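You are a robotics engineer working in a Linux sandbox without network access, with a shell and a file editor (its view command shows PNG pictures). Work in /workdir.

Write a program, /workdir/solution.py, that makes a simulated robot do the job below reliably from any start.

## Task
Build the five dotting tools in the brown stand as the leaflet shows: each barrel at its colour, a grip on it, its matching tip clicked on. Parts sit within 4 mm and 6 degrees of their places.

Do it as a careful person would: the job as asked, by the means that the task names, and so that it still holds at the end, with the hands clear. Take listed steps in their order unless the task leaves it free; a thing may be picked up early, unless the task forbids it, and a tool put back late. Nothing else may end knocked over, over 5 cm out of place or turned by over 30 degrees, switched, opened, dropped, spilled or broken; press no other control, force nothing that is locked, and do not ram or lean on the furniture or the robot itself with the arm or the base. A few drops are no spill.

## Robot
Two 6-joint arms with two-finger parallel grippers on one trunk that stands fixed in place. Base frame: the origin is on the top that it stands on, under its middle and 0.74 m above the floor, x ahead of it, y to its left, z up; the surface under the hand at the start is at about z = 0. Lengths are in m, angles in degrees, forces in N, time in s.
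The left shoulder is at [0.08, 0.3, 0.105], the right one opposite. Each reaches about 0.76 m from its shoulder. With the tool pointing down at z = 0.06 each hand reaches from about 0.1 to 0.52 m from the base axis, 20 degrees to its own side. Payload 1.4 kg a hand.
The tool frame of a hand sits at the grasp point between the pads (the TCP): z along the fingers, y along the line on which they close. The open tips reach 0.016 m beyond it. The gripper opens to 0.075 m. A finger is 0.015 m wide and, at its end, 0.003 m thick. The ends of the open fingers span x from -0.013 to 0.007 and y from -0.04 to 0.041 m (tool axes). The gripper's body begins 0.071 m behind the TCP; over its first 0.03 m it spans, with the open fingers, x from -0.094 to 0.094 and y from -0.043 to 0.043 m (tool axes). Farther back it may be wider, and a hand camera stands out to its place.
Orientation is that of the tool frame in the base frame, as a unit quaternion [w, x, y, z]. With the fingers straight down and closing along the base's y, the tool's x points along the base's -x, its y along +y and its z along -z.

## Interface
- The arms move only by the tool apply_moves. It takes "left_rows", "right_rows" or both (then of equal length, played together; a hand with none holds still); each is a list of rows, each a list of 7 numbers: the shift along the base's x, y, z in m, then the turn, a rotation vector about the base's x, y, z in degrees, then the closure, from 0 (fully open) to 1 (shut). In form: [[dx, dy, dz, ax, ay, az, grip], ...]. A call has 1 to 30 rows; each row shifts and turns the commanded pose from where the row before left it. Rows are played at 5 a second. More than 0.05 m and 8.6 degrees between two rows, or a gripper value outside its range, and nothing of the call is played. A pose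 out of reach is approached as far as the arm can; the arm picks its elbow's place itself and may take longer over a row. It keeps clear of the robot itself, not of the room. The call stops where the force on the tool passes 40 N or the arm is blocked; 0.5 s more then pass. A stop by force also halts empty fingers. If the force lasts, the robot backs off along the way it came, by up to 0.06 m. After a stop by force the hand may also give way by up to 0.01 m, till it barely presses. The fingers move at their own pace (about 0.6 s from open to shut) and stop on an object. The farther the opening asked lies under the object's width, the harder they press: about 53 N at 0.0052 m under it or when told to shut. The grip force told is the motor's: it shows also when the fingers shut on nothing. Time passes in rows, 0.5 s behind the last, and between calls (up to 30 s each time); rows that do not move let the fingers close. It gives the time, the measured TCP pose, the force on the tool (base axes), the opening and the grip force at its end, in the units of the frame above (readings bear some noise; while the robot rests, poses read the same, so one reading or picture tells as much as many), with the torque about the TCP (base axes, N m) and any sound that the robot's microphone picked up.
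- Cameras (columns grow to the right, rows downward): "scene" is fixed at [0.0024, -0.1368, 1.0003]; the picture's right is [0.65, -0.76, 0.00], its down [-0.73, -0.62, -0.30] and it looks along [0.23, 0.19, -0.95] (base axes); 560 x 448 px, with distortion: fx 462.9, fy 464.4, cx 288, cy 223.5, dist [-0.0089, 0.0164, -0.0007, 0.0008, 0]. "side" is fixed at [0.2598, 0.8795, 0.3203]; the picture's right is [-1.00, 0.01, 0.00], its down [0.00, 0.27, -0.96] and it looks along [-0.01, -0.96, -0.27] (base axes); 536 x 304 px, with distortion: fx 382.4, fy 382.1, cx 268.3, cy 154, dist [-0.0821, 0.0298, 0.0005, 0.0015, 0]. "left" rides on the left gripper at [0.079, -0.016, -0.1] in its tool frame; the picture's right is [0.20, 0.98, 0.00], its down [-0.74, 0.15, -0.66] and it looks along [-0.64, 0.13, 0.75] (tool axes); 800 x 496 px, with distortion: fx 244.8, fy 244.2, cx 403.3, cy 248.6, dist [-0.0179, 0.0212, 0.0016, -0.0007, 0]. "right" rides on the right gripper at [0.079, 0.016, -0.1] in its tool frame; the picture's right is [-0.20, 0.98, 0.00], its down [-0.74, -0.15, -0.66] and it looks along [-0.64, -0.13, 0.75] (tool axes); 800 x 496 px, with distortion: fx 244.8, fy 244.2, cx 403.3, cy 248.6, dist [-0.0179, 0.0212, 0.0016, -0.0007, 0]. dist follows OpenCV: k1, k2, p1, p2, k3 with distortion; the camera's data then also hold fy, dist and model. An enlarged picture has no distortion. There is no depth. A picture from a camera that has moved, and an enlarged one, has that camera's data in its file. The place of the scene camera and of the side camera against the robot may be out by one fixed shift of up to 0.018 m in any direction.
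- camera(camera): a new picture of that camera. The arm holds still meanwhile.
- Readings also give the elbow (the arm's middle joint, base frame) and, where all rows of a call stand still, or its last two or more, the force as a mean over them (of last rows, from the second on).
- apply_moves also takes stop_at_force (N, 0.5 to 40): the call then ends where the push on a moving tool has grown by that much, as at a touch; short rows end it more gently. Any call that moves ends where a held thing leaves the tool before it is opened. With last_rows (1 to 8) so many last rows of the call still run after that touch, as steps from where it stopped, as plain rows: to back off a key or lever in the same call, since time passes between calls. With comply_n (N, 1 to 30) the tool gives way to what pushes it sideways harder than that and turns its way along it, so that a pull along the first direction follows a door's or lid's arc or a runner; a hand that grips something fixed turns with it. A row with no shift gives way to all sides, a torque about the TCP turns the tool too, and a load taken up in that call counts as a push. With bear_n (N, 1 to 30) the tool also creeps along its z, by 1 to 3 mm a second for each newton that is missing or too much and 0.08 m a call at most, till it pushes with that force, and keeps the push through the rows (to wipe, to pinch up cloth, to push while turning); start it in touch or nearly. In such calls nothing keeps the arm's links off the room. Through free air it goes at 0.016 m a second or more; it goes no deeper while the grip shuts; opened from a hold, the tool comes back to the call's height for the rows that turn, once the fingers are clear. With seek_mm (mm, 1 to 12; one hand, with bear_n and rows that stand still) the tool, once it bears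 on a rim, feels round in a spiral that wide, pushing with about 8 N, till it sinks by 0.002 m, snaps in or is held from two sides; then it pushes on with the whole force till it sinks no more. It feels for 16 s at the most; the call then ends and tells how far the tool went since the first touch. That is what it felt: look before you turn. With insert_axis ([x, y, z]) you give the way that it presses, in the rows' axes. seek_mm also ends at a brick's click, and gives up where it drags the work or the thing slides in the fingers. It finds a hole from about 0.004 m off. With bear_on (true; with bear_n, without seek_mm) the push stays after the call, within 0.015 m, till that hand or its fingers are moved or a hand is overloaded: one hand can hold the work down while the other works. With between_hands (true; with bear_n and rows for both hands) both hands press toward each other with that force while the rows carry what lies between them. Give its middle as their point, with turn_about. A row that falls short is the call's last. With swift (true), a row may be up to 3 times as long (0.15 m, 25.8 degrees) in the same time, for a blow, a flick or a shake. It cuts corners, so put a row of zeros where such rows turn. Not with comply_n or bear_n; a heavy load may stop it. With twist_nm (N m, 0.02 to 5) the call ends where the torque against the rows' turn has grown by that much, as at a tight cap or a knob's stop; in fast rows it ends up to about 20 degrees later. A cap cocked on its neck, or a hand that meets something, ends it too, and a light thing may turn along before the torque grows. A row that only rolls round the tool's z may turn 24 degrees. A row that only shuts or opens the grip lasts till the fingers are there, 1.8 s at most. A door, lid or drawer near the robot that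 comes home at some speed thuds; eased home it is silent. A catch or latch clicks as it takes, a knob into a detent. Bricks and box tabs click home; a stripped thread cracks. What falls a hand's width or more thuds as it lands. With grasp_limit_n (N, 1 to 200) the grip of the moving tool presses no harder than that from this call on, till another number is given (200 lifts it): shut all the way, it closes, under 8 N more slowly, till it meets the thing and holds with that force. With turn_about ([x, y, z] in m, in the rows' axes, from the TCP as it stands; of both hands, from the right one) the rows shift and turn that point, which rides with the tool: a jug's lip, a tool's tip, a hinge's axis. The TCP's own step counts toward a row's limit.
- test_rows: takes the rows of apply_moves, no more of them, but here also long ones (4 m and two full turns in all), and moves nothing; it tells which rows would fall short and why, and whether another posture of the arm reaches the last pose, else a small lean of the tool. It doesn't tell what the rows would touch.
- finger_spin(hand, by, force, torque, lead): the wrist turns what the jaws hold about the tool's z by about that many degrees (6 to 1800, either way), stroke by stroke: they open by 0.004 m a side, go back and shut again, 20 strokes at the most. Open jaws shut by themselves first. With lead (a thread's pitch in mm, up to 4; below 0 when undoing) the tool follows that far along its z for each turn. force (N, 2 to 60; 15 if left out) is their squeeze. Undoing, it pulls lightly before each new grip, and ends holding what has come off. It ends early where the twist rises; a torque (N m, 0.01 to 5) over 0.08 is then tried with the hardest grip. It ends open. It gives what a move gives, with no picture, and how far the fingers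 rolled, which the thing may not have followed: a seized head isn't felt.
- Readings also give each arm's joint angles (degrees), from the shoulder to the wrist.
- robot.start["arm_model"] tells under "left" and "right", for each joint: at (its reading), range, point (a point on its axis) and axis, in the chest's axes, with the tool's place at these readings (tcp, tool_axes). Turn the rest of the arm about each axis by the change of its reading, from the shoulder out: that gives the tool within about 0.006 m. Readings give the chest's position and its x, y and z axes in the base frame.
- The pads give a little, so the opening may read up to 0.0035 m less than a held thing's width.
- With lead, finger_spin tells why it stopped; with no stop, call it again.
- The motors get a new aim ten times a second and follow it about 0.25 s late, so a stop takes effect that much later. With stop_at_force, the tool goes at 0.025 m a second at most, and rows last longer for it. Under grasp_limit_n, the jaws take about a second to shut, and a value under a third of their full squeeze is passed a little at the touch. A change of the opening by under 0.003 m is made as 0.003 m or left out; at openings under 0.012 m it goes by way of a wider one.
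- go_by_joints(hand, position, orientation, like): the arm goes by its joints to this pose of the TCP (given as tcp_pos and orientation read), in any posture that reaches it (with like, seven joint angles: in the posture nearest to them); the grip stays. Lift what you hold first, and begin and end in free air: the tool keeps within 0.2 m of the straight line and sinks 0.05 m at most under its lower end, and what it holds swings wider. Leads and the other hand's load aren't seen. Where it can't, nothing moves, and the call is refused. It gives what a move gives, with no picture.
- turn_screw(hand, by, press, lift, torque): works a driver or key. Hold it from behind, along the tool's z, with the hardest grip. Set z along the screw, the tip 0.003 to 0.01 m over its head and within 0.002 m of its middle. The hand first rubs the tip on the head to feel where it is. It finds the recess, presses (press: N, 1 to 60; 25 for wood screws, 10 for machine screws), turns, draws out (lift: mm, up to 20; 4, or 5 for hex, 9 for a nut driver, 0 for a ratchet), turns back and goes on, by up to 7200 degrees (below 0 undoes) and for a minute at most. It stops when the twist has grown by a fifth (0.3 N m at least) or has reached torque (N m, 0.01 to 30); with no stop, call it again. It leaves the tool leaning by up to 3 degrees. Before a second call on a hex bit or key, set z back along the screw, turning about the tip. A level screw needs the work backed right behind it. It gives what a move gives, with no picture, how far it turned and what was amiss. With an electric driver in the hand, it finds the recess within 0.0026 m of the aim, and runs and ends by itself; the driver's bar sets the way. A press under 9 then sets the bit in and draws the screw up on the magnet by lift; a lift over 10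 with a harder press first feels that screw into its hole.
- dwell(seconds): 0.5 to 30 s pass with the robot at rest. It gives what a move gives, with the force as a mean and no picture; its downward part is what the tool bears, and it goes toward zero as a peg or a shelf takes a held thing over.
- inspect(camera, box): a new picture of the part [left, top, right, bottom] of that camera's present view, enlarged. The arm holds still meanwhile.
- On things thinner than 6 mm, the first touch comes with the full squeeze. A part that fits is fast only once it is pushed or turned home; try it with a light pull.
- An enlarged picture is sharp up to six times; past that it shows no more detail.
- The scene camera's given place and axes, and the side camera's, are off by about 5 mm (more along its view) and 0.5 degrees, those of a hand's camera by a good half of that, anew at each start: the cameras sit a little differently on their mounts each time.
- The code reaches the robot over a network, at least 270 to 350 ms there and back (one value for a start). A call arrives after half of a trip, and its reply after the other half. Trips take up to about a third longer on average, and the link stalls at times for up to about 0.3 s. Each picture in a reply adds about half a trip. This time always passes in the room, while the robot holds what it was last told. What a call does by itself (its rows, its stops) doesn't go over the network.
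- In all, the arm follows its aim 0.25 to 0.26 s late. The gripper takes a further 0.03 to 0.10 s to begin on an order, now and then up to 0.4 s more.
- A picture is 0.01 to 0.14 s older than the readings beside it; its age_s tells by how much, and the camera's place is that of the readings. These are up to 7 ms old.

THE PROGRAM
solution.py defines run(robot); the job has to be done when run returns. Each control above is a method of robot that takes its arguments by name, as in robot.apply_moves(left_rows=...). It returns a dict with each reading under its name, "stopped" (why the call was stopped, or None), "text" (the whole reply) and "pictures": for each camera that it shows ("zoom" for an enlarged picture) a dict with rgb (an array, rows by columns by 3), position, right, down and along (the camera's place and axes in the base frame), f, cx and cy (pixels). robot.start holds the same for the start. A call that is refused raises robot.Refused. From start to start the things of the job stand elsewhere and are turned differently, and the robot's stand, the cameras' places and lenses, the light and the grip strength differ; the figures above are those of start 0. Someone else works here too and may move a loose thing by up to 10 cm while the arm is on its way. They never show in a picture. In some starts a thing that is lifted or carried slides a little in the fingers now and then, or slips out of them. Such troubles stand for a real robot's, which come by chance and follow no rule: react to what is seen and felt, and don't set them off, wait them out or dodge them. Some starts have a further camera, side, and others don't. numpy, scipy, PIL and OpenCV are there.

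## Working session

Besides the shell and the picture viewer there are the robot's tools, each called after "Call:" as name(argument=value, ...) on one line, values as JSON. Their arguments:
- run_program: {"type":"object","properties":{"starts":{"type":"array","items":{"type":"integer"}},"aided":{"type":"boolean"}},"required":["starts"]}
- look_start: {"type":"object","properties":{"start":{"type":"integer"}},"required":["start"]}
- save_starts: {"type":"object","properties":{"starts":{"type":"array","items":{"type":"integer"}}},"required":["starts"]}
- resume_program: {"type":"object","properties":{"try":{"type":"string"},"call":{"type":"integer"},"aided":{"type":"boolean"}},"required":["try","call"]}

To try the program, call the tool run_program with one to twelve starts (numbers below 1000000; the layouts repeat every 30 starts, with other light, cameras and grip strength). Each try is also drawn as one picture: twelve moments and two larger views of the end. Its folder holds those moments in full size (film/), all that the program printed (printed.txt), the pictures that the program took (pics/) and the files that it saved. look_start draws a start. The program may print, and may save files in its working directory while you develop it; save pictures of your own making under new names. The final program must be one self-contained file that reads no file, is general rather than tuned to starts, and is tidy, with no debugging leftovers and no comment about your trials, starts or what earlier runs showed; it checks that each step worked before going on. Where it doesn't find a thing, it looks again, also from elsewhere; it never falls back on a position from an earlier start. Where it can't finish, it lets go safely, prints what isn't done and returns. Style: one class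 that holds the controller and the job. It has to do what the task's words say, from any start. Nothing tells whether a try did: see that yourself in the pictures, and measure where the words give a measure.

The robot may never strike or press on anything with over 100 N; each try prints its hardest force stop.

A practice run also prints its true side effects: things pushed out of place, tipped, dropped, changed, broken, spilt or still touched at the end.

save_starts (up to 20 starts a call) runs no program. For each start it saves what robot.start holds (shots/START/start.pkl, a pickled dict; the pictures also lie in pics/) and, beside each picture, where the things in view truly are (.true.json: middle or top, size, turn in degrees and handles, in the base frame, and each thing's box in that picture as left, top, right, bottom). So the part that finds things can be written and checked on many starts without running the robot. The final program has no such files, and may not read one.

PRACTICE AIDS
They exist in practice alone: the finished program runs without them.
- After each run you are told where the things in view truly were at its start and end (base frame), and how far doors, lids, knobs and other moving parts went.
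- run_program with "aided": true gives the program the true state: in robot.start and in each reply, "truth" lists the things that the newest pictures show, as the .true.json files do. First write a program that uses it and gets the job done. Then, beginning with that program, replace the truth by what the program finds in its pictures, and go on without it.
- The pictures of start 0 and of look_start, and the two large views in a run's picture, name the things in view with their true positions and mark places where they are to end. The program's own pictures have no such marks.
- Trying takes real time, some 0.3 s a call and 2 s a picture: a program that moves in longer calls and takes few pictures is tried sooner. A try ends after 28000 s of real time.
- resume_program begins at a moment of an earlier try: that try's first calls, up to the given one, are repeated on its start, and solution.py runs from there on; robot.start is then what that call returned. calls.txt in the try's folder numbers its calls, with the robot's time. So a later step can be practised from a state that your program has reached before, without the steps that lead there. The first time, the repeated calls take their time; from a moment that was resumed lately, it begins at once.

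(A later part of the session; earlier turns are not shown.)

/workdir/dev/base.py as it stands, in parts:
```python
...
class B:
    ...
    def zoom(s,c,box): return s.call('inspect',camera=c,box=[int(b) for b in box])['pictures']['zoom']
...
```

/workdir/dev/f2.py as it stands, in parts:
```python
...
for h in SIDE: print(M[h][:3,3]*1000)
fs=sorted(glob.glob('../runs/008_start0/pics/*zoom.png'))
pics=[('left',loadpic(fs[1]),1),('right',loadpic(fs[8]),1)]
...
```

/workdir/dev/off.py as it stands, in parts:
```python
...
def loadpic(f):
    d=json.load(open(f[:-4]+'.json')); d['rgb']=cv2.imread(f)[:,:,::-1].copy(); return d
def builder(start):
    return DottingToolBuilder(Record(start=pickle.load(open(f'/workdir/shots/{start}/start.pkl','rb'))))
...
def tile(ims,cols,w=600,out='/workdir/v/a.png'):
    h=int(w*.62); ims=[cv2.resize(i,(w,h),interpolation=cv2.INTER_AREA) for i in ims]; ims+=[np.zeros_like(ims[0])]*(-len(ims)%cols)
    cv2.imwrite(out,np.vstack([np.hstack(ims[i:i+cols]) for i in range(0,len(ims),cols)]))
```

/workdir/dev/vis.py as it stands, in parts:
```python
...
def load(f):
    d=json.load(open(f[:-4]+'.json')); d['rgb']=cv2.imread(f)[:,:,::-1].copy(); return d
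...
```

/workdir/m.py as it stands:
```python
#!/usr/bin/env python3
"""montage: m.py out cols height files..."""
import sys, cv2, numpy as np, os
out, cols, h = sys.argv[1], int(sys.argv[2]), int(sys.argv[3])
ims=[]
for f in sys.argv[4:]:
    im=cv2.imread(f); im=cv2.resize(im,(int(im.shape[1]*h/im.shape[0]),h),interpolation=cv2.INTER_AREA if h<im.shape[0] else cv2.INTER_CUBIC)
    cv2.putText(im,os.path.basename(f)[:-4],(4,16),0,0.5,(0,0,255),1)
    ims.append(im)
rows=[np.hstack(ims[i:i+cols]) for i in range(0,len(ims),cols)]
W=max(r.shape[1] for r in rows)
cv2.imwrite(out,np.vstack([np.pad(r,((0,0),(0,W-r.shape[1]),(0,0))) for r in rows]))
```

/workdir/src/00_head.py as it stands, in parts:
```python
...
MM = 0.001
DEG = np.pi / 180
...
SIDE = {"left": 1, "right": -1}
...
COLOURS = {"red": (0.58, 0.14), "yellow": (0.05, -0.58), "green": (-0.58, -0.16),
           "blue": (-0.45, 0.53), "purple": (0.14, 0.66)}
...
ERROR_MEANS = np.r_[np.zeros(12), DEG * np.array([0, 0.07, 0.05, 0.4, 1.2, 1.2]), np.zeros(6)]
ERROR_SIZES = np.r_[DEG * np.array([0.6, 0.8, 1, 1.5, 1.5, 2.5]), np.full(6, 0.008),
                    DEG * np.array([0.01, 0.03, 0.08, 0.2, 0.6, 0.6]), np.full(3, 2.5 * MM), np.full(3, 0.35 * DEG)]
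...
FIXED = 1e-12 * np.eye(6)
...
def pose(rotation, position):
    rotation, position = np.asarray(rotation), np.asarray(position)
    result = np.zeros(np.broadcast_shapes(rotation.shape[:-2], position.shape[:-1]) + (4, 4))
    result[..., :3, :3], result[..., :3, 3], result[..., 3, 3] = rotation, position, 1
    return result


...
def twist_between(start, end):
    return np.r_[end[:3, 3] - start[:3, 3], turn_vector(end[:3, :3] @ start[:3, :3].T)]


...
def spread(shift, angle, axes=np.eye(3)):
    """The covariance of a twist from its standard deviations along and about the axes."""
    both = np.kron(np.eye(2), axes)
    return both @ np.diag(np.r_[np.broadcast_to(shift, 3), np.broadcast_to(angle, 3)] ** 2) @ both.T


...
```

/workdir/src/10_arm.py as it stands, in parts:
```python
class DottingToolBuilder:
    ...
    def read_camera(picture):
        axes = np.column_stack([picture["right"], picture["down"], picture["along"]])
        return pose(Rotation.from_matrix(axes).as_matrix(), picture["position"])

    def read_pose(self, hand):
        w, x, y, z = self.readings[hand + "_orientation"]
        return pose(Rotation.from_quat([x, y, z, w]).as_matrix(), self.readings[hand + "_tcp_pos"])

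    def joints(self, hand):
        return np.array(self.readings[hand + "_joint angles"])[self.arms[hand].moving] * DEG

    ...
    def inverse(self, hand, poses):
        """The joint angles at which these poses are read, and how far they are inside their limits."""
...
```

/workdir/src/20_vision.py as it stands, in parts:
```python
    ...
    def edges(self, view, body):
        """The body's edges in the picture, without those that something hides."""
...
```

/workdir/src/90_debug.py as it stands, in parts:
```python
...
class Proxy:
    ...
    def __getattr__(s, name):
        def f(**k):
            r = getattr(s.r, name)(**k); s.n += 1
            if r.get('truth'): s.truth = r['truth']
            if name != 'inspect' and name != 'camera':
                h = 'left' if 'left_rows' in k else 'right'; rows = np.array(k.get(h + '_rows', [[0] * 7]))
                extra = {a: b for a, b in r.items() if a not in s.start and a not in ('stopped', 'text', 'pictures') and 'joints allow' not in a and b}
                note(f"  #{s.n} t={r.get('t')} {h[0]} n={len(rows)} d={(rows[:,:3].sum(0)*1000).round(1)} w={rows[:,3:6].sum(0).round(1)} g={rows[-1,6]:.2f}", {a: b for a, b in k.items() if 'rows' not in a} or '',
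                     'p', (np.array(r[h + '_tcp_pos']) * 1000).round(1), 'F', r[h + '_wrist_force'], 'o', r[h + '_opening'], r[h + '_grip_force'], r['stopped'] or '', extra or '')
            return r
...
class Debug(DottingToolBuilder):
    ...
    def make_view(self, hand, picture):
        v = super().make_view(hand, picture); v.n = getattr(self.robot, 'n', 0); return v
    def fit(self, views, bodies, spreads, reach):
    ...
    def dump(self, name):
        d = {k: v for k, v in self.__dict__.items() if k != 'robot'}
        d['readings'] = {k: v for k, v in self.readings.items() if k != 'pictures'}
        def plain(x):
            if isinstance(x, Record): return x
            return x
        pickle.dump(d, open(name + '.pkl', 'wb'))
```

Call:
run_program(starts=[0,19,6,5,12,20])

```text
start 0: the program ran to its end; ended at 69 s after 41 calls; force stops 0; side effects: none; picture: runs/009_start0/film.png
truly, at the start (base frame, m): red tool barrel middle [0.319, 0.323, 0.024], turned 90.0 degrees; white ribbed grip middle [0.376, -0.131, 0.024], turned -54.0 degrees; yellow tool barrel middle [0.319, 0.407, 0.024], turned 90.0 degrees; white ribbed grip middle [0.348, -0.163, 0.024], turned -90.0 degrees; green tool barrel middle [0.319, 0.239, 0.024], turned 90.0 degrees; white ribbed grip middle [0.368, -0.214, 0.024], turned 72.0 degrees; blue tool barrel middle [0.319, 0.365, 0.024], turned 90.0 degrees; white ribbed grip middle [0.348, -0.247, 0.024], turned -90.0 degrees; purple tool barrel middle [0.319, 0.281, 0.024], turned 90.0 degrees; white ribbed grip middle [0.37, -0.358, 0.007], turned 13.0 degrees; red ball tip middle [0.234, -0.264, 0.014], turned -106.0 degrees; yellow ball tip middle [0.222, -0.13, 0.014], turned -55.0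 degrees; green ball tip middle [0.235, -0.33, 0.014], turned 75.0 degrees; blue ball tip middle [0.185, -0.137, 0.005], turned 147.0 degrees; purple ball tip middle [0.232, -0.186, 0.015], turned -85.0 degrees; tool work board middle [0.348, 0.059, 0.012], turned -90.0 degrees
truly, at the end (base frame, m): red tool barrel middle [0.319, 0.323, 0.024], turned 90.0 degrees; white ribbed grip middle [0.376, -0.131, 0.024], turned -54.0 degrees; yellow tool barrel middle [0.319, 0.407, 0.024], turned 90.0 degrees; white ribbed grip middle [0.348, -0.163, 0.024], turned -90.0 degrees; green tool barrel middle [0.319, 0.239, 0.024], turned 90.0 degrees; white ribbed grip middle [0.368, -0.214, 0.024], turned 72.0 degrees; blue tool barrel middle [0.319, 0.365, 0.024], turned 90.0 degrees; white ribbed grip middle [0.348, -0.247, 0.024], turned -90.0 degrees; purple tool barrel middle [0.319, 0.281, 0.024], turned 90.0 degrees; white ribbed grip middle [0.37, -0.358, 0.007], turned 13.0 degrees; red ball tip middle [0.234, -0.264, 0.014], turned -106.0 degrees; yellow ball tip middle [0.222, -0.13, 0.014], turned -55.0 degrees; green ball tip middle [0.235, -0.33, 0.014], turned 75.0 degrees; blue ball tip middle [0.185, -0.137, 0.005], turned 147.0 degrees; purple ball tip middle [0.232, -0.186, 0.015], turned -85.0 degrees; brown tool stand middle [0.308, 0.059, 0.029], turned -90.0 degrees

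start 19: the program ran to its end; ended at 85 s after 50 calls; force stops 0; side effects: none; picture: runs/009_start19/film.png
truly, at the start (base frame, m): red tool barrel middle [0.269, 0.423, 0.024], turned 90.0 degrees; white ribbed grip middle [0.317, 0.021, 0.024], turned 178.0 degrees; yellow tool barrel middle [0.269, 0.507, 0.024], turned 90.0 degrees; white ribbed grip middle [0.298, -0.063, 0.024], turned -90.0 degrees; green tool barrel middle [0.269, 0.339, 0.024], turned 90.0 degrees; white ribbed grip middle [0.298, -0.105, 0.024], turned -90.0 degrees; blue tool barrel middle [0.269, 0.465, 0.024], turned 90.0 degrees; white ribbed grip middle [0.298, -0.147, 0.024], turned -90.0 degrees; purple tool barrel middle [0.269, 0.381, 0.024], turned 90.0 degrees; white ribbed grip middle [0.279, -0.239, 0.024], turned 6.0 degrees; red ball tip middle [0.192, -0.158, 0.014], turned 58.0 degrees; yellow ball tip middle [0.17, 0.012, 0.014], turned 57.0 degrees; green ball tip middle [0.177, -0.207, 0.014], turned -144.0 degrees; blue ball tip middle [0.157, -0.065, 0.014], turned 113.0 degrees; purple ball tip middle [0.233, -0.105, 0.029], turned -90.0 degrees; tool work board middle [0.298, 0.159, 0.012], turned -90.0 degrees
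truly, at the end (base frame, m): red tool barrel middle [0.269, 0.423, 0.024], turned 90.0 degrees; white ribbed grip middle [0.317, 0.021, 0.024], turned 178.0 degrees; yellow tool barrel middle [0.269, 0.507, 0.024], turned 90.0 degrees; white ribbed grip middle [0.298, -0.063, 0.024], turned -90.0 degrees; green tool barrel middle [0.269, 0.339, 0.024], turned 90.0 degrees; white ribbed grip middle [0.298, -0.105, 0.024], turned -90.0 degrees; blue tool barrel middle [0.269, 0.465, 0.024], turned 90.0 degrees; white ribbed grip middle [0.298, -0.147, 0.024], turned -90.0 degrees; purple tool barrel middle [0.269, 0.381, 0.024], turned 90.0 degrees; white ribbed grip middle [0.279, -0.239, 0.024], turned 6.0 degrees; red ball tip middle [0.192, -0.158, 0.014], turned 58.0 degrees; yellow ball tip middle [0.17, 0.012, 0.014], turned 57.0 degrees; green ball tip middle [0.177, -0.207, 0.014], turned -144.0 degrees; blue ball tip middle [0.157, -0.065, 0.014], turned 113.0 degrees; purple ball tip middle [0.233, -0.105, 0.029], turned -90.0 degrees; brown tool stand middle [0.258, 0.159, 0.029], turned -90.0 degrees

start 6: the program ran to its end; ended at 82 s after 49 calls; force stops 0; side effects: none; picture: runs/009_start6/film.png
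truly, at the start (base frame, m): red tool barrel middle [0.319, 0.223, 0.024], turned 90.0 degrees; white ribbed grip middle [0.385, -0.225, 0.024], turned 44.0 degrees; yellow tool barrel middle [0.319, 0.307, 0.024], turned 90.0 degrees; white ribbed grip middle [0.357, -0.27, 0.024], turned 16.0 degrees; green tool barrel middle [0.319, 0.139, 0.024], turned 90.0 degrees; white ribbed grip middle [0.348, -0.305, 0.024], turned -90.0 degrees; blue tool barrel middle [0.319, 0.265, 0.024], turned 90.0 degrees; white ribbed grip middle [0.348, -0.347, 0.024], turned -90.0 degrees; purple tool barrel middle [0.319, 0.181, 0.024], turned 90.0 degrees; white ribbed grip middle [0.375, -0.394, 0.024], turned -63.0 degrees; red ball tip middle [0.189, -0.386, 0.009], turned -122.0 degrees; yellow ball tip middle [0.249, -0.219, 0.014], turned -152.0 degrees; green ball tip middle [0.244, -0.45, 0.009], turned -134.0 degrees; blue ball tip middle [0.229, -0.248, 0.014], turned -104.0 degrees; purple ball tip middle [0.218, -0.295, 0.015], turned -89.0 degrees; brown tool stand middle [0.308, -0.041, 0.029], turned -90.0 degrees
truly, at the end (base frame, m): red tool barrel middle [0.319, 0.223, 0.024], turned 90.0 degrees; white ribbed grip middle [0.385, -0.225, 0.024], turned 44.0 degrees; yellow tool barrel middle [0.319, 0.307, 0.024], turned 90.0 degrees; white ribbed grip middle [0.357, -0.27, 0.024], turned 16.0 degrees; green tool barrel middle [0.319, 0.139, 0.024], turned 90.0 degrees; white ribbed grip middle [0.348, -0.305, 0.024], turned -90.0 degrees; blue tool barrel middle [0.319, 0.265, 0.024], turned 90.0 degrees; white ribbed grip middle [0.348, -0.347, 0.024], turned -90.0 degrees; purple tool barrel middle [0.319, 0.181, 0.024], turned 90.0 degrees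; white ribbed grip middle [0.375, -0.394, 0.024], turned -63.0 degrees; red ball tip middle [0.189, -0.386, 0.009], turned -122.0 degrees; yellow ball tip middle [0.249, -0.219, 0.014], turned -152.0 degrees; green ball tip middle [0.244, -0.45, 0.009], turned -134.0 degrees; blue ball tip middle [0.229, -0.248, 0.014], turned -104.0 degrees; purple ball tip middle [0.218, -0.295, 0.015], turned -89.0 degrees; brown tool stand middle [0.308, -0.041, 0.029], turned -90.0 degrees

start 5: the program ran to its end; ended at 71 s after 42 calls; force stops 0; side effects: none; picture: runs/009_start5/film.png
truly, at the start (base frame, m): red tool barrel middle [0.269, 0.323, 0.024], turned 90.0 degrees; white ribbed grip middle [0.323, -0.042, 0.024], turned -150.0 degrees; yellow tool barrel middle [0.269, 0.407, 0.024], turned 90.0 degrees; white ribbed grip middle [0.298, -0.163, 0.024], turned -90.0 degrees; green tool barrel middle [0.269, 0.239, 0.024], turned 90.0 degrees; white ribbed grip middle [0.353, -0.186, 0.024], turned 10.0 degrees; blue tool barrel middle [0.269, 0.365, 0.024], turned 90.0 degrees; white ribbed grip middle [0.298, -0.247, 0.024], turned -90.0 degrees; purple tool barrel middle [0.269, 0.281, 0.024], turned 90.0 degrees; white ribbed grip middle [0.34, -0.303, 0.024], turned -88.0 degrees; red ball tip middle [0.17, -0.231, 0.014], turned 173.0 degrees; yellow ball tip middle [0.14, -0.105, 0.009], turned -36.0 degrees; green ball tip middle [0.252, -0.299, 0.014], turned -4.0 degrees; blue ball tip middle [0.233, -0.163, 0.029], turned -90.0 degrees; purple ball tip middle [0.233, -0.205, 0.029], turned -90.0 degrees; tool work board middle [0.298, 0.059, 0.012], turned -90.0 degrees
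truly, at the end (base frame, m): red tool barrel middle [0.269, 0.323, 0.024], turned 90.0 degrees; white ribbed grip middle [0.323, -0.042, 0.024], turned -150.0 degrees; yellow tool barrel middle [0.269, 0.407, 0.024], turned 90.0 degrees; white ribbed grip middle [0.298, -0.163, 0.024], turned -90.0 degrees; green tool barrel middle [0.269, 0.239, 0.024], turned 90.0 degrees; white ribbed grip middle [0.353, -0.186, 0.024], turned 10.0 degrees; blue tool barrel middle [0.269, 0.365, 0.024], turned 90.0 degrees; white ribbed grip middle [0.298, -0.247, 0.024], turned -90.0 degrees; purple tool barrel middle [0.269, 0.281, 0.024], turned 90.0 degrees; white ribbed grip middle [0.34, -0.303, 0.024], turned -88.0 degrees; red ball tip middle [0.17, -0.231, 0.014], turned 173.0 degrees; yellow ball tip middle [0.14, -0.105, 0.009], turned -36.0 degrees; green ball tip middle [0.252, -0.299, 0.014], turned -4.0 degrees; blue ball tip middle [0.233, -0.163, 0.029], turned -90.0 degrees; purple ball tip middle [0.233, -0.205, 0.029], turned -90.0 degrees; brown tool stand middle [0.258, 0.059, 0.029], turned -90.0 degrees

start 12: the program ran to its end; ended at 63 s after 41 calls; force stops 0; side effects: none; picture: runs/009_start12/film.png
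truly, at the start (base frame, m): red tool barrel middle [0.269, 0.323, 0.024], turned 90.0 degrees; white ribbed grip middle [0.273, -0.125, 0.024], turned -15.0 degrees; yellow tool barrel middle [0.269, 0.407, 0.024], turned 90.0 degrees; white ribbed grip middle [0.318, -0.18, 0.024], turned 2.0 degrees; green tool barrel middle [0.269, 0.239, 0.024], turned 90.0 degrees; white ribbed grip middle [0.342, -0.229, 0.024], turned 134.0 degrees; blue tool barrel middle [0.269, 0.365, 0.024], turned 90.0 degrees; white ribbed grip middle [0.298, -0.247, 0.024], turned -90.0 degrees; purple tool barrel middle [0.269, 0.281, 0.024], turned 90.0 degrees; white ribbed grip middle [0.287, -0.319, 0.024], turned 151.0 degrees; red ball tip middle [0.203, -0.249, 0.014], turned 127.0 degrees; yellow ball tip middle [0.179, -0.078, 0.014], turned -76.0 degrees; green ball tip middle [0.221, -0.345, 0.013], turned -65.0 degrees; blue ball tip middle [0.181, -0.154, 0.014], turned 87.0 degrees; purple ball tip middle [0.233, -0.205, 0.029], turned -90.0 degrees; tool work board middle [0.298, 0.059, 0.012], turned -90.0 degrees
truly, at the end (base frame, m): red tool barrel middle [0.269, 0.323, 0.024], turned 90.0 degrees; white ribbed grip middle [0.273, -0.125, 0.024], turned -15.0 degrees; yellow tool barrel middle [0.269, 0.407, 0.024], turned 90.0 degrees; white ribbed grip middle [0.318, -0.18, 0.024], turned 2.0 degrees; green tool barrel middle [0.269, 0.239, 0.024], turned 90.0 degrees; white ribbed grip middle [0.342, -0.229, 0.024], turned 134.0 degrees; blue tool barrel middle [0.269, 0.365, 0.024], turned 90.0 degrees; white ribbed grip middle [0.298, -0.247, 0.024], turned -90.0 degrees; purple tool barrel middle [0.269, 0.281, 0.024], turned 90.0 degrees; white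 ribbed grip middle [0.287, -0.319, 0.024], turned 151.0 degrees; red ball tip middle [0.203, -0.249, 0.014], turned 127.0 degrees; yellow ball tip middle [0.179, -0.078, 0.014], turned -76.0 degrees; green ball tip middle [0.221, -0.345, 0.013], turned -65.0 degrees; blue ball tip middle [0.181, -0.154, 0.014], turned 87.0 degrees; purple ball tip middle [0.233, -0.205, 0.029], turned -90.0 degrees; brown tool stand middle [0.258, 0.059, 0.029], turned -90.0 degrees

start 20: the program ran to its end; ended at 31 s after 18 calls; force stops 0; side effects: none; picture: runs/009_start20/film.png
truly, at the start (base frame, m): red tool barrel middle [0.319, 0.373, 0.024], turned 90.0 degrees; white ribbed grip middle [0.341, -0.049, 0.024], turned -59.0 degrees; yellow tool barrel middle [0.319, 0.457, 0.024], turned 90.0 degrees; white ribbed grip middle [0.348, -0.113, 0.024], turned -90.0 degrees; green tool barrel middle [0.319, 0.289, 0.024], turned 90.0 degrees; white ribbed grip middle [0.38, -0.18, 0.024], turned -140.0 degrees; blue tool barrel middle [0.319, 0.415, 0.024], turned 90.0 degrees; white ribbed grip middle [0.348, -0.197, 0.024], turned -90.0 degrees; purple tool barrel middle [0.319, 0.331, 0.024], turned 90.0 degrees; white ribbed grip middle [0.389, -0.258, 0.024], turned -164.0 degrees; red ball tip middle [0.283, -0.197, 0.028], turned -90.0 degrees; yellow ball tip middle [0.206, -0.08, 0.014], turned 110.0 degrees; green ball tip middle [0.23, -0.245, 0.014], turned -82.0 degrees; blue ball tip middle [0.238, -0.127, 0.014], turned -133.0 degrees; purple ball tip middle [0.232, -0.178, 0.015], turned -116.0 degrees; tool work board middle [0.348, 0.109, 0.012], turned -90.0 degrees
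truly, at the end (base frame, m): red tool barrel middle [0.319, 0.373, 0.024], turned 90.0 degrees; yellow tool barrel middle [0.319, 0.457, 0.024], turned 90.0 degrees; white ribbed grip middle [0.348, -0.113, 0.024], turned -90.0 degrees; green tool barrel middle [0.319, 0.289, 0.024], turned 90.0 degrees; white ribbed grip middle [0.38, -0.18, 0.024], turned -140.0 degrees; blue tool barrel middle [0.319, 0.415, 0.024], turned 90.0 degrees; white ribbed grip middle [0.348, -0.197, 0.024], turned -90.0 degrees; purple tool barrel middle [0.319, 0.331, 0.024], turned 90.0 degrees; white ribbed grip middle [0.389, -0.258, 0.024], turned -164.0 degrees; red ball tip middle [0.283, -0.197, 0.028], turned -90.0 degrees; green ball tip middle [0.23, -0.245, 0.014], turned -82.0 degrees; blue ball tip middle [0.238, -0.127, 0.014], turned -133.0 degrees; purple ball tip middle [0.232, -0.178, 0.015], turned -116.0 degrees; brown tool stand middle [0.308, 0.109, 0.029], turned -90.0 degrees; tool work board middle [0.348, 0.109, 0.012], turned -90.0 degrees; tool set leaflet middle [0.617, 0.185, 0.133], turned -91.0 degrees
Traceback (most recent call last):
  File "solution.py", line 947, in run
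    b.calibrate_arm(h); note('stand', b.stand.pose[:3,3]*1000, turn_vector(b.stand.pose[:3,:3])/DEG, b.arms[h].errors[:6]/DEG, tw(b.arms[h].errors[18:]))
    ~~~~~~~~~~~~~~~^^^
  File "solution.py", line 894, in calibrate_arm
    raise RuntimeError(f"the {hand} arm could not be calibrated")
RuntimeError: the left arm could not be calibrated
```

```bash
cd /workdir/runs; for d in 009_*; do echo $d; grep -E "^stand|fingers|Error" $d/notes.txt | cut -c1-170; grep "'stand'" $d/notes.txt | sed 's/.*support//' | awk '{printf "%s ", $1}'; echo; done
```

```text
009_start0
stand [313.02  58.44  49.  ] ['purple', 'blue', 'green', 'yellow', 'red']
    fit1 pics [3] ['fingers'] support [[0.88]] [0.41 1.46 1.18] [ 0.06 -0.07  0.26] 0.0s
stand [312.9   60.14  48.22] [-0.18  0.19 -0.39] [-0.09 -0.36  0.12 -0.28 -0.1  -1.59] [-0.92 -0.55 -1.84] [-0.04  0.08 -0.07]
    fit8 pics [16] ['fingers'] support [[0.91]] [-1.93  3.31  2.2 ] [ 0.31 -0.02  0.04] 0.0s
stand [313.91  58.53  45.87] [-0.05  0.4  -0.19] [-0.01  0.25 -0.54 -0.06 -0.51 -2.69] [ 2.49  3.76 -1.82] [-0.   -0.18 -0.07]
[[0.98]] [[1.0]] [[0.99]] [[0.98]] [[0.99]] [[0.99]] [[0.96]] [[0.99]] [[0.98]] [[0.18]] [[1.0]] [[0.99]] 
009_start12
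stand [270.66  61.36  49.  ] ['purple', 'blue', 'green', 'yellow', 'red']
    fit1 pics [3] ['fingers'] support [[0.87]] [-2.86 -1.79  1.34] [ 0.01  0.08 -0.03] 0.0s
stand [259.26  58.71  48.58] [-0.12  0.24 -0.18] [ 0.1  -0.15  0.31  0.89  0.34  1.72] [3.4  2.2  0.07] [-0.21 -0.22  0.12]
    fit8 pics [16] ['fingers'] support [[0.91]] [ 3.09  0.99 -2.76] [ 0.14 -0.12 -0.  ] 0.0s
stand [256.19  54.69  48.77] [-0.09  0.35 -0.81] [-0.5   0.25 -0.6   2.98 -0.4  -3.95] [-2.58  1.02  3.26] [-0.06 -0.38 -0.03]
[[0.96]] [[1.0]] [[0.99]] [[1.0]] [[0.95]] [[0.98]] [[0.97]] [[0.99]] [[1.0]] [[0.86]] [[0.97]] [[0.99]] 
009_start19
stand [263.52 160.98  49.  ] ['purple', 'blue', 'green', 'yellow', 'red']
    fit1 pics [12] ['fingers'] support [[0.91]] [ 3.   -1.26  6.03] [ 0.04 -0.1  -0.15] 0.0s
stand [259.04 162.01  49.55] [-0.06  0.13  0.19] [-0.03 -0.42 -0.03  1.08  1.28  0.69] [ 5.13 -2.73 -4.5 ] [-0.05 -0.19  0.29]
    fit8 pics [25] ['fingers'] support [[0.91]] [-0.95 -0.76  0.63] [-0.13 -0.01 -0.13] 0.0s
stand [262.27 165.69  48.47] [-0.05  0.16  1.48] [ 0.77 -0.07 -1.03 -2.07 -1.1  -1.89] [-0.37 -0.6  -0.75] [ 0.22 -0.19  0.1 ]
[[1.0]] [[0.98]] [[0.97]] [[0.96]] [[0.97]] [[0.99]] [[0.97]] [[0.99]] [[0.98]] [[0.87]] [[1.0]] [[0.99]] 
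009_start20
stand [312.78  96.43  49.  ] ['purple', 'blue', 'green', 'yellow', 'red']
    fit1 pics [5] ['fingers'] support [[0.88]] [-3.67  1.57 -2.75] [ 0.09  0.17 -0.08] 0.0s
    raise RuntimeError(f"the {hand} arm could not be calibrated")
RuntimeError: the left arm could not be calibrated
[[0.01]] [[0.02]] [[0.02]] [[0.06]] [[0.05]] [[0.19]] b.calibrate_arm(h); 
009_start5
stand [276.22  46.91  49.  ] ['purple', 'blue', 'green', 'yellow', 'red']
    fit1 pics [3] ['fingers'] support [[0.84]] [-1.08 -0.59 -2.62] [ 0.07 -0.09  0.41] 0.0s
stand [240.24  59.26  49.81] [-0.12  0.11 -0.27] [ 0.13  0.16 -0.23  5.15 -0.96 -4.66] [0.82 1.12 3.89] [ 0.25 -0.74 -0.35]
    fit8 pics [16] ['fingers'] support [[0.48]] [ 1.45 -0.2   0.97] [ 0.13 -0.01  0.24] 0.0s
    fit9 pics [18] ['fingers'] support [[0.91]] [ 4.18  0.93 -3.94] [ 0.34 -0.07 -0.05] 0.0s
stand [243.09  60.86  49.76] [-0.07  0.24  0.49] [ 0.17  0.4  -0.17  3.99 -2.06 -0.67] [-3.8   1.06  4.07] [-0.26 -0.2   0.05]
[[0.98]] [[0.99]] [[0.98]] [[0.98]] [[0.98]] [[0.98]] [[0.97]] [[0.98]] [[0.99]] [[0.95]] [[0.97]] [[0.97]] 
009_start6
stand [312.23 -48.5   49.  ] ['purple', 'blue', 'green', 'yellow', 'red']
    fit1 pics [8] ['fingers'] support [[0.89]] [ 1.34 -0.18 -0.96] [-0.11 -0.2   0.17] 0.0s
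stand [307.37 -42.43  48.21] [-0.1   0.18 -0.55] [ 0.02 -0.41  0.29  0.63 -0.26  1.52] [-0.62 -1.19  0.7 ] [ 0.26 -0.2  -0.06]
    fit8 pics [21] ['fingers'] support [[0.48]] [ 1.16 -0.    1.53] [ 0.19 -0.12 -0.14] 0.0s
    fit9 pics [23] ['fingers'] support [[0.49]] [ 2.92 -0.57 -0.97] [ 0.15 -0.12 -0.33] 0.0s
    fit11 pics [27] ['fingers'] support [[0.49]] [3.98 1.88 0.05] [ 0.03 -0.09  0.13] 0.0s
    fit13 pics [30] ['fingers'] support [[0.62]] [4.95 0.95 0.57] [-0.1  -0.17  0.02] 0.0s
stand [316.21 -35.84  47.03] [0.01 0.26 0.89] [ 0.42 -0.12 -2.48  3.13 -1.96  0.33] [ 6.8   2.15 13.41] [-1.83  0.44  0.1 ]
[[1.0]] [[1.0]] [[0.99]] [[0.77]] [[1.0]] [[0.99]] [[0.98]] [[0.98]] [[1.0]] [[0.98]] [[0.95]] [[0.99]] 
```

```bash
cd /workdir/runs; head -34 009_start5/notes.txt | cut -c1-150; ../m.py ../v/a.png 3 380 009_start20/pics/00*zoom.png 009_start20/fit00[23].jpg 009_start0/fit012.jpg
```

```text
  #1 t=3.5 l n=13 d=[  11.7 -210.8   70.1] w=[-26.5  22.2  77.3] g=0.00  p [411.7  87.5 178.4] F [-1.9, 0.0, -1.0] o 0.0749 0.1  
stand [276.22  46.91  49.  ] ['purple', 'blue', 'green', 'yellow', 'red']
    fit1 pics [3] ['fingers'] support [[0.84]] [-1.08 -0.59 -2.62] [ 0.07 -0.09  0.41] 0.0s
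  #4 t=8.0 l n=12 d=[-87.8 -34.7 -64.4] w=[ 20.1 -20.4 -79.9] g=0.00  p [322.9  52.  114.9] F [-4.0, 3.3, -1.4] o 0.0749 0.1  
    fit2 pics [5] ['stand'] support [[0.98]] [22.94  2.68  7.8 ] [ 2.35  3.31 -1.04] 0.2s
  #6 t=12.0 l n=11 d=[ 19.7 -21.3  43. ] w=[ -9.7 -18.3 -72.2] g=0.00  p [343.   32.  157.2] F [0.1, 0.7, -1.9] o 0.0749 0.0  
    fit3 pics [7] ['stand'] support [[0.99]] [ 5.6   1.41 -3.15] [ 0.55  0.24 -0.03] 0.1s
  #8 t=15.1 l n=7 d=[-57.9   9.3 -29.7] w=[-25.6 -10.7  32.4] g=0.00  p [284.5  40.4 127.7] F [1.9, -1.3, 1.4] o 0.0749 0.0  
    fit4 pics [9] ['stand'] support [[0.98]] [ 1.87 -1.62  2.82] [ 0.68 -0.03 -0.11] 0.1s
  #10 t=17.9 l n=6 d=[-60.1  -7.7  18.8] w=[-21.9 -17.8 -13.5] g=0.00  p [225.8  33.3 146.2] F [1.0, -1.6, 1.9] o 0.0749 0.0  
    fit5 pics [11] ['stand'] support [[0.98]] [ 0.15  0.8  -1.78] [-0.07 -0.7   0.1 ] 0.1s
  #12 t=21.1 l n=8 d=[39.5 80.8  2. ] w=[ 3.9 12.3 45.9] g=0.00  p [264.6 113.2 148.1] F [0.1, -0.5, -0.1] o 0.0749 0.0  
    fit6 pics [13] ['stand'] support [[0.98]] [-0.43  0.26  0.69] [-0.02  0.24 -0.45] 0.1s
  #14 t=24.1 l n=6 d=[-21.7 -24.7  18.8] w=[-0.7 31.  22.2] g=0.00  p [243.   88.9 167.3] F [-1.2, 1.9, -1.8] o 0.0749 0.2  
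    fit7 pics [15] ['stand'] support [[0.98]] [-1.27 -0.31  1.27] [ 0.2   0.46 -0.06] 0.1s
stand [240.24  59.26  49.81] [-0.12  0.11 -0.27] [ 0.13  0.16 -0.23  5.15 -0.96 -4.66] [0.82 1.12 3.89] [ 0.25 -0.74 -0.35]
    fit8 pics [16] ['fingers'] support [[0.48]] [ 1.45 -0.2   0.97] [ 0.13 -0.01  0.24] 0.0s
  #17 t=29.9 r n=16 d=[-134.7  277.6  -21. ] w=[ 0.7 -0.9  0.1] g=0.00  p [264.3 -20.5 110.5] F [-0.5, -0.7, 1.3] o 0.0749 0.0  
    fit9 pics [18] ['fingers'] support [[0.91]] [ 4.18  0.93 -3.94] [ 0.34 -0.07 -0.05] 0.0s
    fit10 pics [19] ['stand'] support [[0.97]] [-12.96  -6.85   6.68] [-1.99  4.05  0.02] 0.1s
  #20 t=34.0 l n=10 d=[107.2 242.3  69. ] w=[  7.4  -8.  -14.6] g=0.00  p [349.8 331.  236.2] F [-0.4, 0.2, -1.7] o 0.0749 0.2  
  #21 t=37.2 r n=11 d=[-90.7 139.5   4. ] w=[  8.  -13.8  73.2] g=0.00  p [174.3 118.8 112.6] F [1.2, 5.4, 1.1] o 0.0749 0.1  
    fit11 pics [22] ['stand'] support [[0.98]] [ 1.8  0.2 -1.7] [-0.33  0.08 -0.04] 0.1s
  #23 t=40.1 r n=6 d=[15.5 -3.5  5.7] w=[ 22.9 -10.3 -27. ] g=0.00  p [190.4 115.  118.5] F [0.4, 3.2, 0.0] o 0.0749 0.1  
    fit12 pics [24] ['stand'] support [[0.99]] [ 0.75  0.22 -1.83] [-0.51 -0.11 -0.05] 0.2s
  #25 t=43.5 r n=8 d=[ -3.8 -48.9  17. ] w=[ 20.1 -20.7   3.5] g=0.00  p [186.9  66.8 135.5] F [1.3, 2.9, 1.2] o 0.0749 0.1  
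    fit13 pics [26] ['stand'] support [[0.95]] [-0.12 -0.14 -0.81] [-0.23 -0.01  0.14] 0.2s
  #27 t=46.5 r n=7 d=[ 53.7 -92.9 -24.9] w=[ -5.1  10.4 -38.6] g=0.00  p [239.3 -25.3 110.2] F [0.2, 3.0, 0.9] o 0.0749 0.1  
    fit14 pics [28] ['stand'] support [[0.97]] [-1.01  0.24 -0.24] [-0.04  0.07  0.2 ] 0.2s
  #29 t=49.7 r n=7 d=[ 22.4 152.5   8.4] w=[  1.2  32.3 -23. ] g=0.00  p [262.3 127.  120.8] F [-1.3, -5.8, -2.2] o 0.0749 0.1  
    fit15 pics [30] ['stand'] support [[0.97]] [-0.83 -0.63  0.53] [0.05 0.3  0.08] 0.2s
stand [243.09  60.86  49.76] [-0.07  0.24  0.49] [ 0.17  0.4  -0.17  3.99 -2.06 -0.67] [-3.8   1.06  4.07] [-0.26 -0.2   0.05]
  #31 t=52.9 r n=8 d=[ -75.2 -116.5  -31. ] w=[-1.5 45.6 24.7] g=0.00  p [187.9  10.1  87.2] F [0.9, 0.0, 0.4] o 0.0749 0.1  
  #33 t=57.3 r n=14 d=[ 169.1 -100.    38.6] w=[ -9.3 -14.6  94.5] g=0.00  p [355.3 -89.1 125.1] F [0.1, 0.9, -0.6] o 0.0749 0.1  
```

View /workdir/v/a.png

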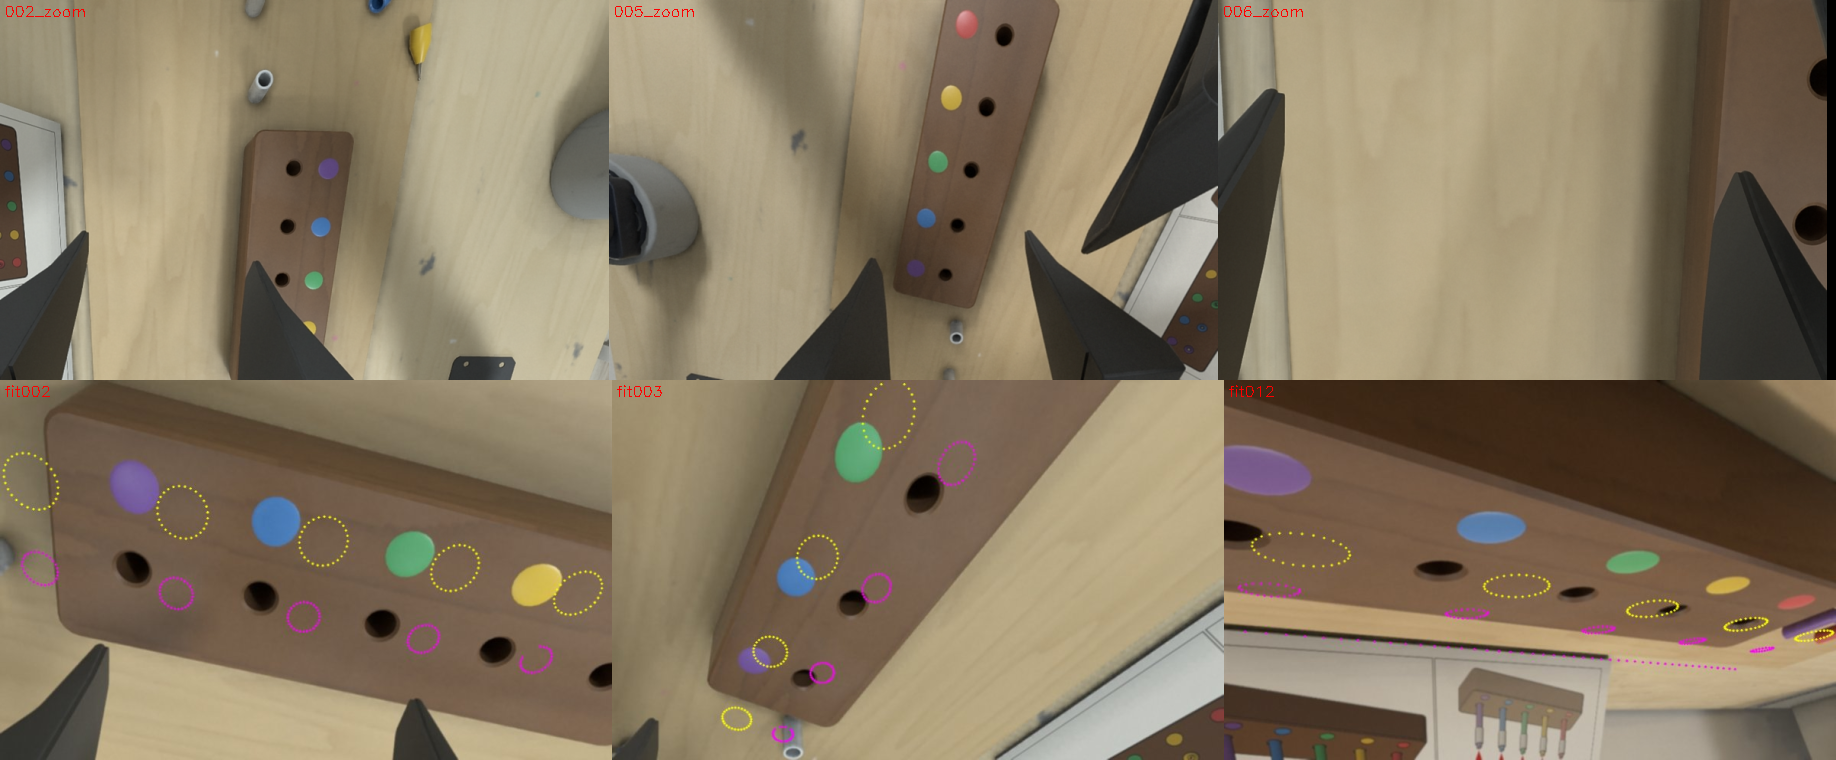

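```bash
cd /workdir/dev && cat > c3.py <<'E'
from off import *
import re
TR={0:(.314,.059),19:(.264,.159),6:(.314,-.041),5:(.264,.059),12:(.264,.059),20:(.314,.109)}
out={}
for st,(sx,sy) in TR.items():
    d=f'../runs/009_start{st}'; b=builder(st)
    S=Record(kind='stand',pose=pose(np.eye(3),[sx,sy,.049]),holes={c:np.array([0,(2-k)*.046,0]) for k,c in enumerate(COLOURS)}); b.stand=S
    M={'left':pickle.load(open('../runs/009_start0/state.pkl','rb'))['arms']['left'].read_mount,'right':pickle.load(open('../runs/009_start0/state.pkl','rb'))['arms']['right'].read_mount}
    calls=[l for l in open(d+'/calls.txt') if 'inspect' in l]
    fs=sorted(glob.glob(d+'/pics/*zoom.png')); D=[]
    for l,f in zip(calls,fs):
        h='left' if 'left' in l else 'right'; p=loadpic(f); T=b.read_camera(p)@np.linalg.inv(M[h]); q=b.inverse(h,T)[0][0]
        b.readings[h+'_tcp_pos']=T[:3,3]; x=Rotation.from_matrix(T[:3,:3]).as_quat(); b.readings[h+'_orientation']=x[[3,0,1,2]]; b.readings[h+'_joint angles']=np.insert(q/DEG,2,0)
        v=b.make_view(h,p); v.hands=[v.hands[list(SIDE).index(h)]]; v.spread=spread(20*MM,8*DEG)
        if sum(e.look in COLOURS for e in b.edges(v,S))<3: continue
        b.fit([v],[S],[FIXED],35*MM); b.fit([v],[S],[FIXED],6*MM); s=b.fit([v],[S],[FIXED],3*MM)[0,0]
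        if s<.85 or sum(e.look in COLOURS for e in b.edges(v,S))<4: continue
        t=twist_between(v.read,v.pose); D.append((h,q,t,v.terms[:,b.arms[h].slots],v.pose))
        print(st,h,q/DEG,round(s,2),(t[:3]*1000).round(1),(t[3:]/DEG).round(2))
    out[st]=D
pickle.dump(out,open('c3.pkl','wb'))
E
head -3 ../runs/009_start0/calls.txt | cut -c1-200; python3 c3.py | grep -E "^(5|12|6) "
```

```text
1 3.4 s apply_moves
2 3.8 s inspect
3 4.4 s inspect
6 right [ 54.95  66.25  13.74 124.01 102.35 -46.76] 1.0 [ 7.4  4.2 -3.4] [0.21 1.91 2.16]
6 right [ 40.68  24.85  70.54  77.26  69.2  106.39] 1.0 [ 5.  -8.1 -5.6] [ 0.81  2.01 -1.68]
6 right [ 60.25  56.1   13.74 132.38  86.32 -12.72] 0.95 [ 7.8 -1.3 -5.7] [1.7  1.39 1.92]
6 right [51.54 34.07 63.37 80.08 93.21 19.34] 1.0 [ 5.3 -1.7 -2.6] [0.86 1.06 2.18]
6 right [ 47.18  11.14  90.7   82.33  97.48 100.33] 1.0 [-1.1  0.8 -2.3] [1.42 1.24 2.17]
6 right [ 58.2   23.49  78.2   87.3  126.8   82.47] 0.99 [-1.3  0.6 -3.6] [0.7  1.79 1.02]
6 right [ 74.04   9.84  98.11  62.31 144.77  54.99] 1.0 [ 2.6  1.3 -5.3] [0.3  0.64 0.79]
6 right [ 64.94  21.32  82.22  60.72 111.92  27.65] 0.98 [ 2.7 -0.6 -3.1] [0.43 0.71 1.52]
6 right [31.27 22.7  82.79 72.8  90.05 30.02] 0.98 [ 5.7 -2.5 -4.6] [ 1.71  0.78 -2.03]
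6 right [ 46.41  18.24  75.08  78.67  87.69 -28.56] 0.98 [-0.7  3.6 -7.7] [ 1.63  1.41 -1.95]
6 right [ 55.5   -6.22 118.96  29.78  98.54   7.8 ] 1.0 [ 3.3  1.9 -1. ] [ 1.72  1.93 -0.51]
6 right [ 46.63 -36.58 149.69   5.95  83.    -6.14] 0.98 [0.4 3.4 2.3] [1.52 1.7  0.67]
6 right [ 50.71 -33.97 147.11  18.95 121.34  23.23] 0.95 [ 4.7 -1.   1.9] [2.27 1.09 0.25]
6 right [ 54.59  18.6   83.54  67.55 113.45  63.  ] 0.99 [ 6.7 -4.  -0.9] [ 1.87  1.55 -1.58]
5 right [ 55.    66.43  13.74 124.04 102.2  -46.64] 1.0 [ 5.8  1.4 -8.6] [ 0.78  3.55 -3.37]
5 right [ 50.26  61.91  13.74 106.48  89.13  27.36] 0.98 [15.3 15.9  0.8] [ 2.78  5.28 -3.9 ]
5 right [48.53 21.34 82.36 75.22 90.15 48.77] 0.97 [15.1 -6.6 -2.1] [-2.31  4.51  0.24]
5 right [75.24 32.64 64.75 67.46 91.73  1.71] 0.96 [16.1 -7.7 -4.8] [-4.9   3.2   0.72]
5 right [ 77.1   12.36  97.95  34.16 108.27  26.24] 0.99 [ 17.8 -12.   -8.6] [-5.23  2.51  1.36]
5 right [ 80.88 -13.16 138.99 -11.29 117.5   14.85] 0.95 [ 18.2 -11.8 -12.4] [-5.78  1.08  2.01]
5 right [ 74.54 -12.57 131.93  22.79 137.07  48.95] 0.97 [ 15.1 -14.9 -10.1] [-5.2   2.72  1.7 ]
5 right [ 68.38  41.56  48.51  81.5  114.83  83.96] 0.97 [ 15.8 -13.5 -12.2] [-4.37  3.91  0.64]
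12 right [ 55.1   66.35  13.76 124.06 102.24 -46.33] 1.0 [ 5.   0.4 -2. ] [0.79 1.98 1.78]
12 right [49.13 45.03 45.37 90.16 90.14 28.96] 0.95 [-0.1 -0.  -1.9] [1.68 0.68 1.88]
12 right [ 55.45  23.11  73.4   90.3   97.63 107.48] 1.0 [ 0.3  5.5 -1.2] [1.75 0.37 2.07]
12 right [ 68.61  33.66  67.6   95.71 121.19  97.77] 0.98 [-0.4  5.7 -4.3] [1.33 0.87 1.81]
12 right [ 75.29  69.67  13.76 144.57 130.78 127.38] 0.99 [-1.2  5.  -6.5] [0.99 1.54 1.27]
12 right [ 76.24  14.29 103.74  57.8  145.49  61.7 ] 0.91 [ 1.6  5.  -8.3] [0.72 0.11 1.26]
12 right [ 60.1   21.21  84.41  58.79 108.43  22.67] 0.97 [ 0.2  1.3 -5.1] [1.12 0.55 1.8 ]
12 right [41.8  12.03 88.63 76.73 91.44 43.25] 0.97 [ 8.7 -9.4 -1.9] [-2.17  2.29  3.77]
12 right [73.86 33.34 63.72 69.22 89.95  2.81] 0.98 [18.  -5.6 -3. ] [-3.5   0.04  3.84]
12 right [ 75.14  13.14  98.29  33.79 104.54  26.47] 1.0 [ 18.1 -10.8  -7.5] [-4.98 -1.05  3.18]
12 right [ 77.53 -12.5  138.46 -10.6  111.76  16.05] 0.86 [ 19.9  -9.9 -10.6] [-5.68 -2.38  1.88]
12 right [ 71.39 -11.9  132.77  19.37 133.65  47.31] 0.97 [ 12.9 -14.6  -9.2] [-6.46  0.08  2.53]
12 right [ 72.11  13.59  91.17  70.91 118.05  93.48] 0.99 [ 10.2 -14.   -8.8] [-5.14  1.48  3.11]
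```

```bash
cd /workdir/dev && cat ../runs/009_start0/pics/003_zoom.json | head -c 600; echo; sed -i "s/h='left' if 'left' in l else 'right'; p=loadpic(f);/p=loadpic(f); h=min(SIDE,key=lambda h:abs((b.read_camera(p)@np.linalg.inv(M[h]))[2,1]));/" c3.py && python3 c3.py | grep -E "^(5|12|20) left"
cat > c4.py <<'E'
from off import *
O=pickle.load(open('c3.pkl','rb'))
for st,D in O.items():
  for h in SIDE:
    d=[x for x in D if x[0]==h]
    if len(d)<4: continue
    A=np.vstack([x[3] for x in d]); y=np.concatenate([x[2] for x in d]); W=np.tile([1/.0006]*3+[1/(.2*DEG)]*3,len(d))
    sig=ERROR_SIZES.copy(); sig[:6]=3*DEG
    z=ERROR_MEANS+np.linalg.lstsq(np.vstack([A*W[:,None],np.diag(1/sig)]),np.r_[(y-A@ERROR_MEANS)*W,0*sig],rcond=None)[0]
    r=(A@z-y).reshape(-1,6)
    print(st,h,len(d),'rms',r[:,:3].std(0)*1000,r[:,3:].std(0)/DEG,'off',z[:6]/DEG,'gain',z[6:12]*100,'sag',z[12:18]/DEG,'cam',z[18:21]*1000,z[21:]/DEG)
E
python3 c4.py
```

```text
{"position": [0.4208, 0.0607, 0.3041], "right": [-0.997, -0.0229, 0.0745], "down": [-0.0038, 0.9688, 0.2475], "along": [-0.0777, 0.2464, -0.966], "f": 1065.7, "cx": 416.1, "cy": 342.6, "age_s": 0.015}
5 left [15.02 23.48 72.7  79.75 63.34 96.82] 1.0 [ 6.   1.5 -8.8] [ 0.75  3.61 -3.36]
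12 left [15.21 23.04 73.26 79.44 63.38 96.87] 1.0 [ 5.3  0.6 -2.4] [0.75 2.06 1.79]
12 left [ 58.08  17.49  80.97  71.85  86.77 -16.67] 1.0 [ 0.3  5.5 -1.2] [1.75 0.37 2.07]
12 left [ 61.16  -6.87 119.36  33.22  97.92  10.85] 0.99 [-0.4  5.7 -4.3] [1.33 0.86 1.81]
12 left [ 53.92 -34.35 146.35   8.45  88.57  -2.05] 1.0 [-1.2  5.  -6.5] [0.99 1.54 1.28]
12 left [ 74.85   0.5  121.29  25.44 137.77  48.87] 0.95 [ 1.6  5.  -8.3] [0.72 0.11 1.25]
12 left [ 54.36  12.7   94.72  61.22 111.24  63.64] 0.98 [ 0.2  1.3 -5.1] [1.12 0.55 1.8 ]
20 left [15.04 23.3  72.65 79.87 63.33 97.1 ] 0.88 [-16.   -2.7  -0.4] [-0.26 -4.13 -0.64]
20 left [ 26.88 -14.37 120.8   40.33  79.17 -16.52] 0.99 [-0.1 -6.1  0.9] [-0.84 -3.96 -0.17]
20 left [ 14.11 -48.3  150.78  21.43  55.23 -21.18] 0.99 [ 0.  -3.4  7.7] [-0.38 -4.95  0.28]
20 left [ 55.92 -32.42 144.12  21.97 127.91  31.32] 1.0 [-7.2 -7.3  5.8] [-2.28 -2.55 -0.05]
20 left [ 48.35  12.8   95.17  59.56 111.21  58.82] 1.0 [-7.8 -5.9 -1.5] [-2.08 -2.65 -0.48]
0 left 6 rms [0.72 0.69 0.66] [0.07 0.27 0.25] off [-0.05 -0.36 -0.29 -0.48  0.23 -1.12] gain [ 0.84 -1.01 -0.08  0.08  0.7  -0.12] sag [-0.    0.05  0.06  0.39  0.95  1.2 ] cam [-0.03  0.03 -2.21] [-0.2   0.39  0.01]
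0 right 7 rms [1.22 0.78 0.6 ] [0.25 0.33 1.28] off [-0.46  0.15 -0.44 -0.19 -0.54 -2.37] gain [ 0.62 -0.95 -0.28 -0.53  0.6  -0.04] sag [0.   0.07 0.1  0.37 1.13 1.2 ] cam [ 1.75  3.46 -3.14] [ 0.02 -0.47 -0.17]
19 left 6 rms [0.5  0.53 0.8 ] [0.12 0.08 0.18] off [ 0.26  0.26 -1.7   1.09  1.45  0.36] gain [-0.01 -0.63  1.17  0.43  0.47 -0.1 ] sag [0.   0.06 0.06 0.36 1.04 1.2 ] cam [ 6.42 -2.52 -1.  ] [0.03 0.03 0.07]
19 right 8 rms [1.49 2.33 1.19] [0.41 0.62 0.5 ] off [-0.79 -1.1   0.42 -2.54 -0.5  -0.49] gain [ 2.91 -1.9  -0.06  1.1   1.13 -0.92] sag [0.   0.09 0.02 0.37 1.01 1.2 ] cam [ 0.68 -4.09 -1.68] [0.46 0.53 0.17]
6 left 8 rms [1.57 1.09 0.93] [0.29 0.31 1.04] off [-1.23  1.11 -1.3   1.45 -0.08  1.82] gain [ 1.28 -0.96 -0.12  1.38  1.11 -1.73] sag [-0.    0.04  0.05  0.63  0.9   1.2 ] cam [ 1.02  1.06 -0.32] [ 0.5  -0.16 -0.08]
6 right 6 rms [0.37 0.38 0.35] [0.13 0.11 0.08] off [-0.87 -1.19  1.11 -0.81 -2.18  1.26] gain [ 0.2   0.17 -0.8  -0.83  0.27 -0.01] sag [-0.    0.07  0.04  0.47  1.14  1.2 ] cam [-6.16 -2.62  5.27] [-0.04 -0.3   0.09]
5 right 7 rms [3.78 6.24 1.82] [1.42 0.7  1.6 ] off [ 1.33  0.79  0.1   1.4  -3.5  -1.25] gain [-5.9  -3.1  -1.95 -1.64  1.36 -0.4 ] sag [-0.    0.05  0.37  0.44  1.09  1.2 ] cam [-12.15   3.84  -0.07] [-1.15 -1.07 -0.25]
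12 left 6 rms [0.32 0.56 0.48] [0.13 0.11 0.2 ] off [-0.9   0.23 -0.81  1.18  0.37  1.  ] gain [0.51 0.01 1.02 0.48 0.85 0.01] sag [0.   0.07 0.02 0.32 0.86 1.2 ] cam [4.34 1.74 1.02] [-0.1   0.03 -0.11]
12 right 7 rms [3.59 3.73 0.6 ] [1.09 0.53 0.9 ] off [ 1.71  1.   -3.05  3.17 -0.44 -4.29] gain [-4.53 -1.82  1.15  0.05 -0.1   0.32] sag [0.   0.06 0.24 0.67 1.45 1.2 ] cam [-5.13  1.68  6.01] [-1.05 -0.99 -0.16]
20 left 5 rms [1.97 0.94 2.18] [0.49 0.58 0.35] off [ 1.69 -3.56  5.29 -6.62  1.31  0.82] gain [ 1.45 -0.61 -3.89 -3.51  0.88 -0.21] sag [-0.    0.05 -0.02  0.58  0.88  1.2 ] cam [-4.56  0.93 -5.17] [-0.79  0.56 -0.02]
```

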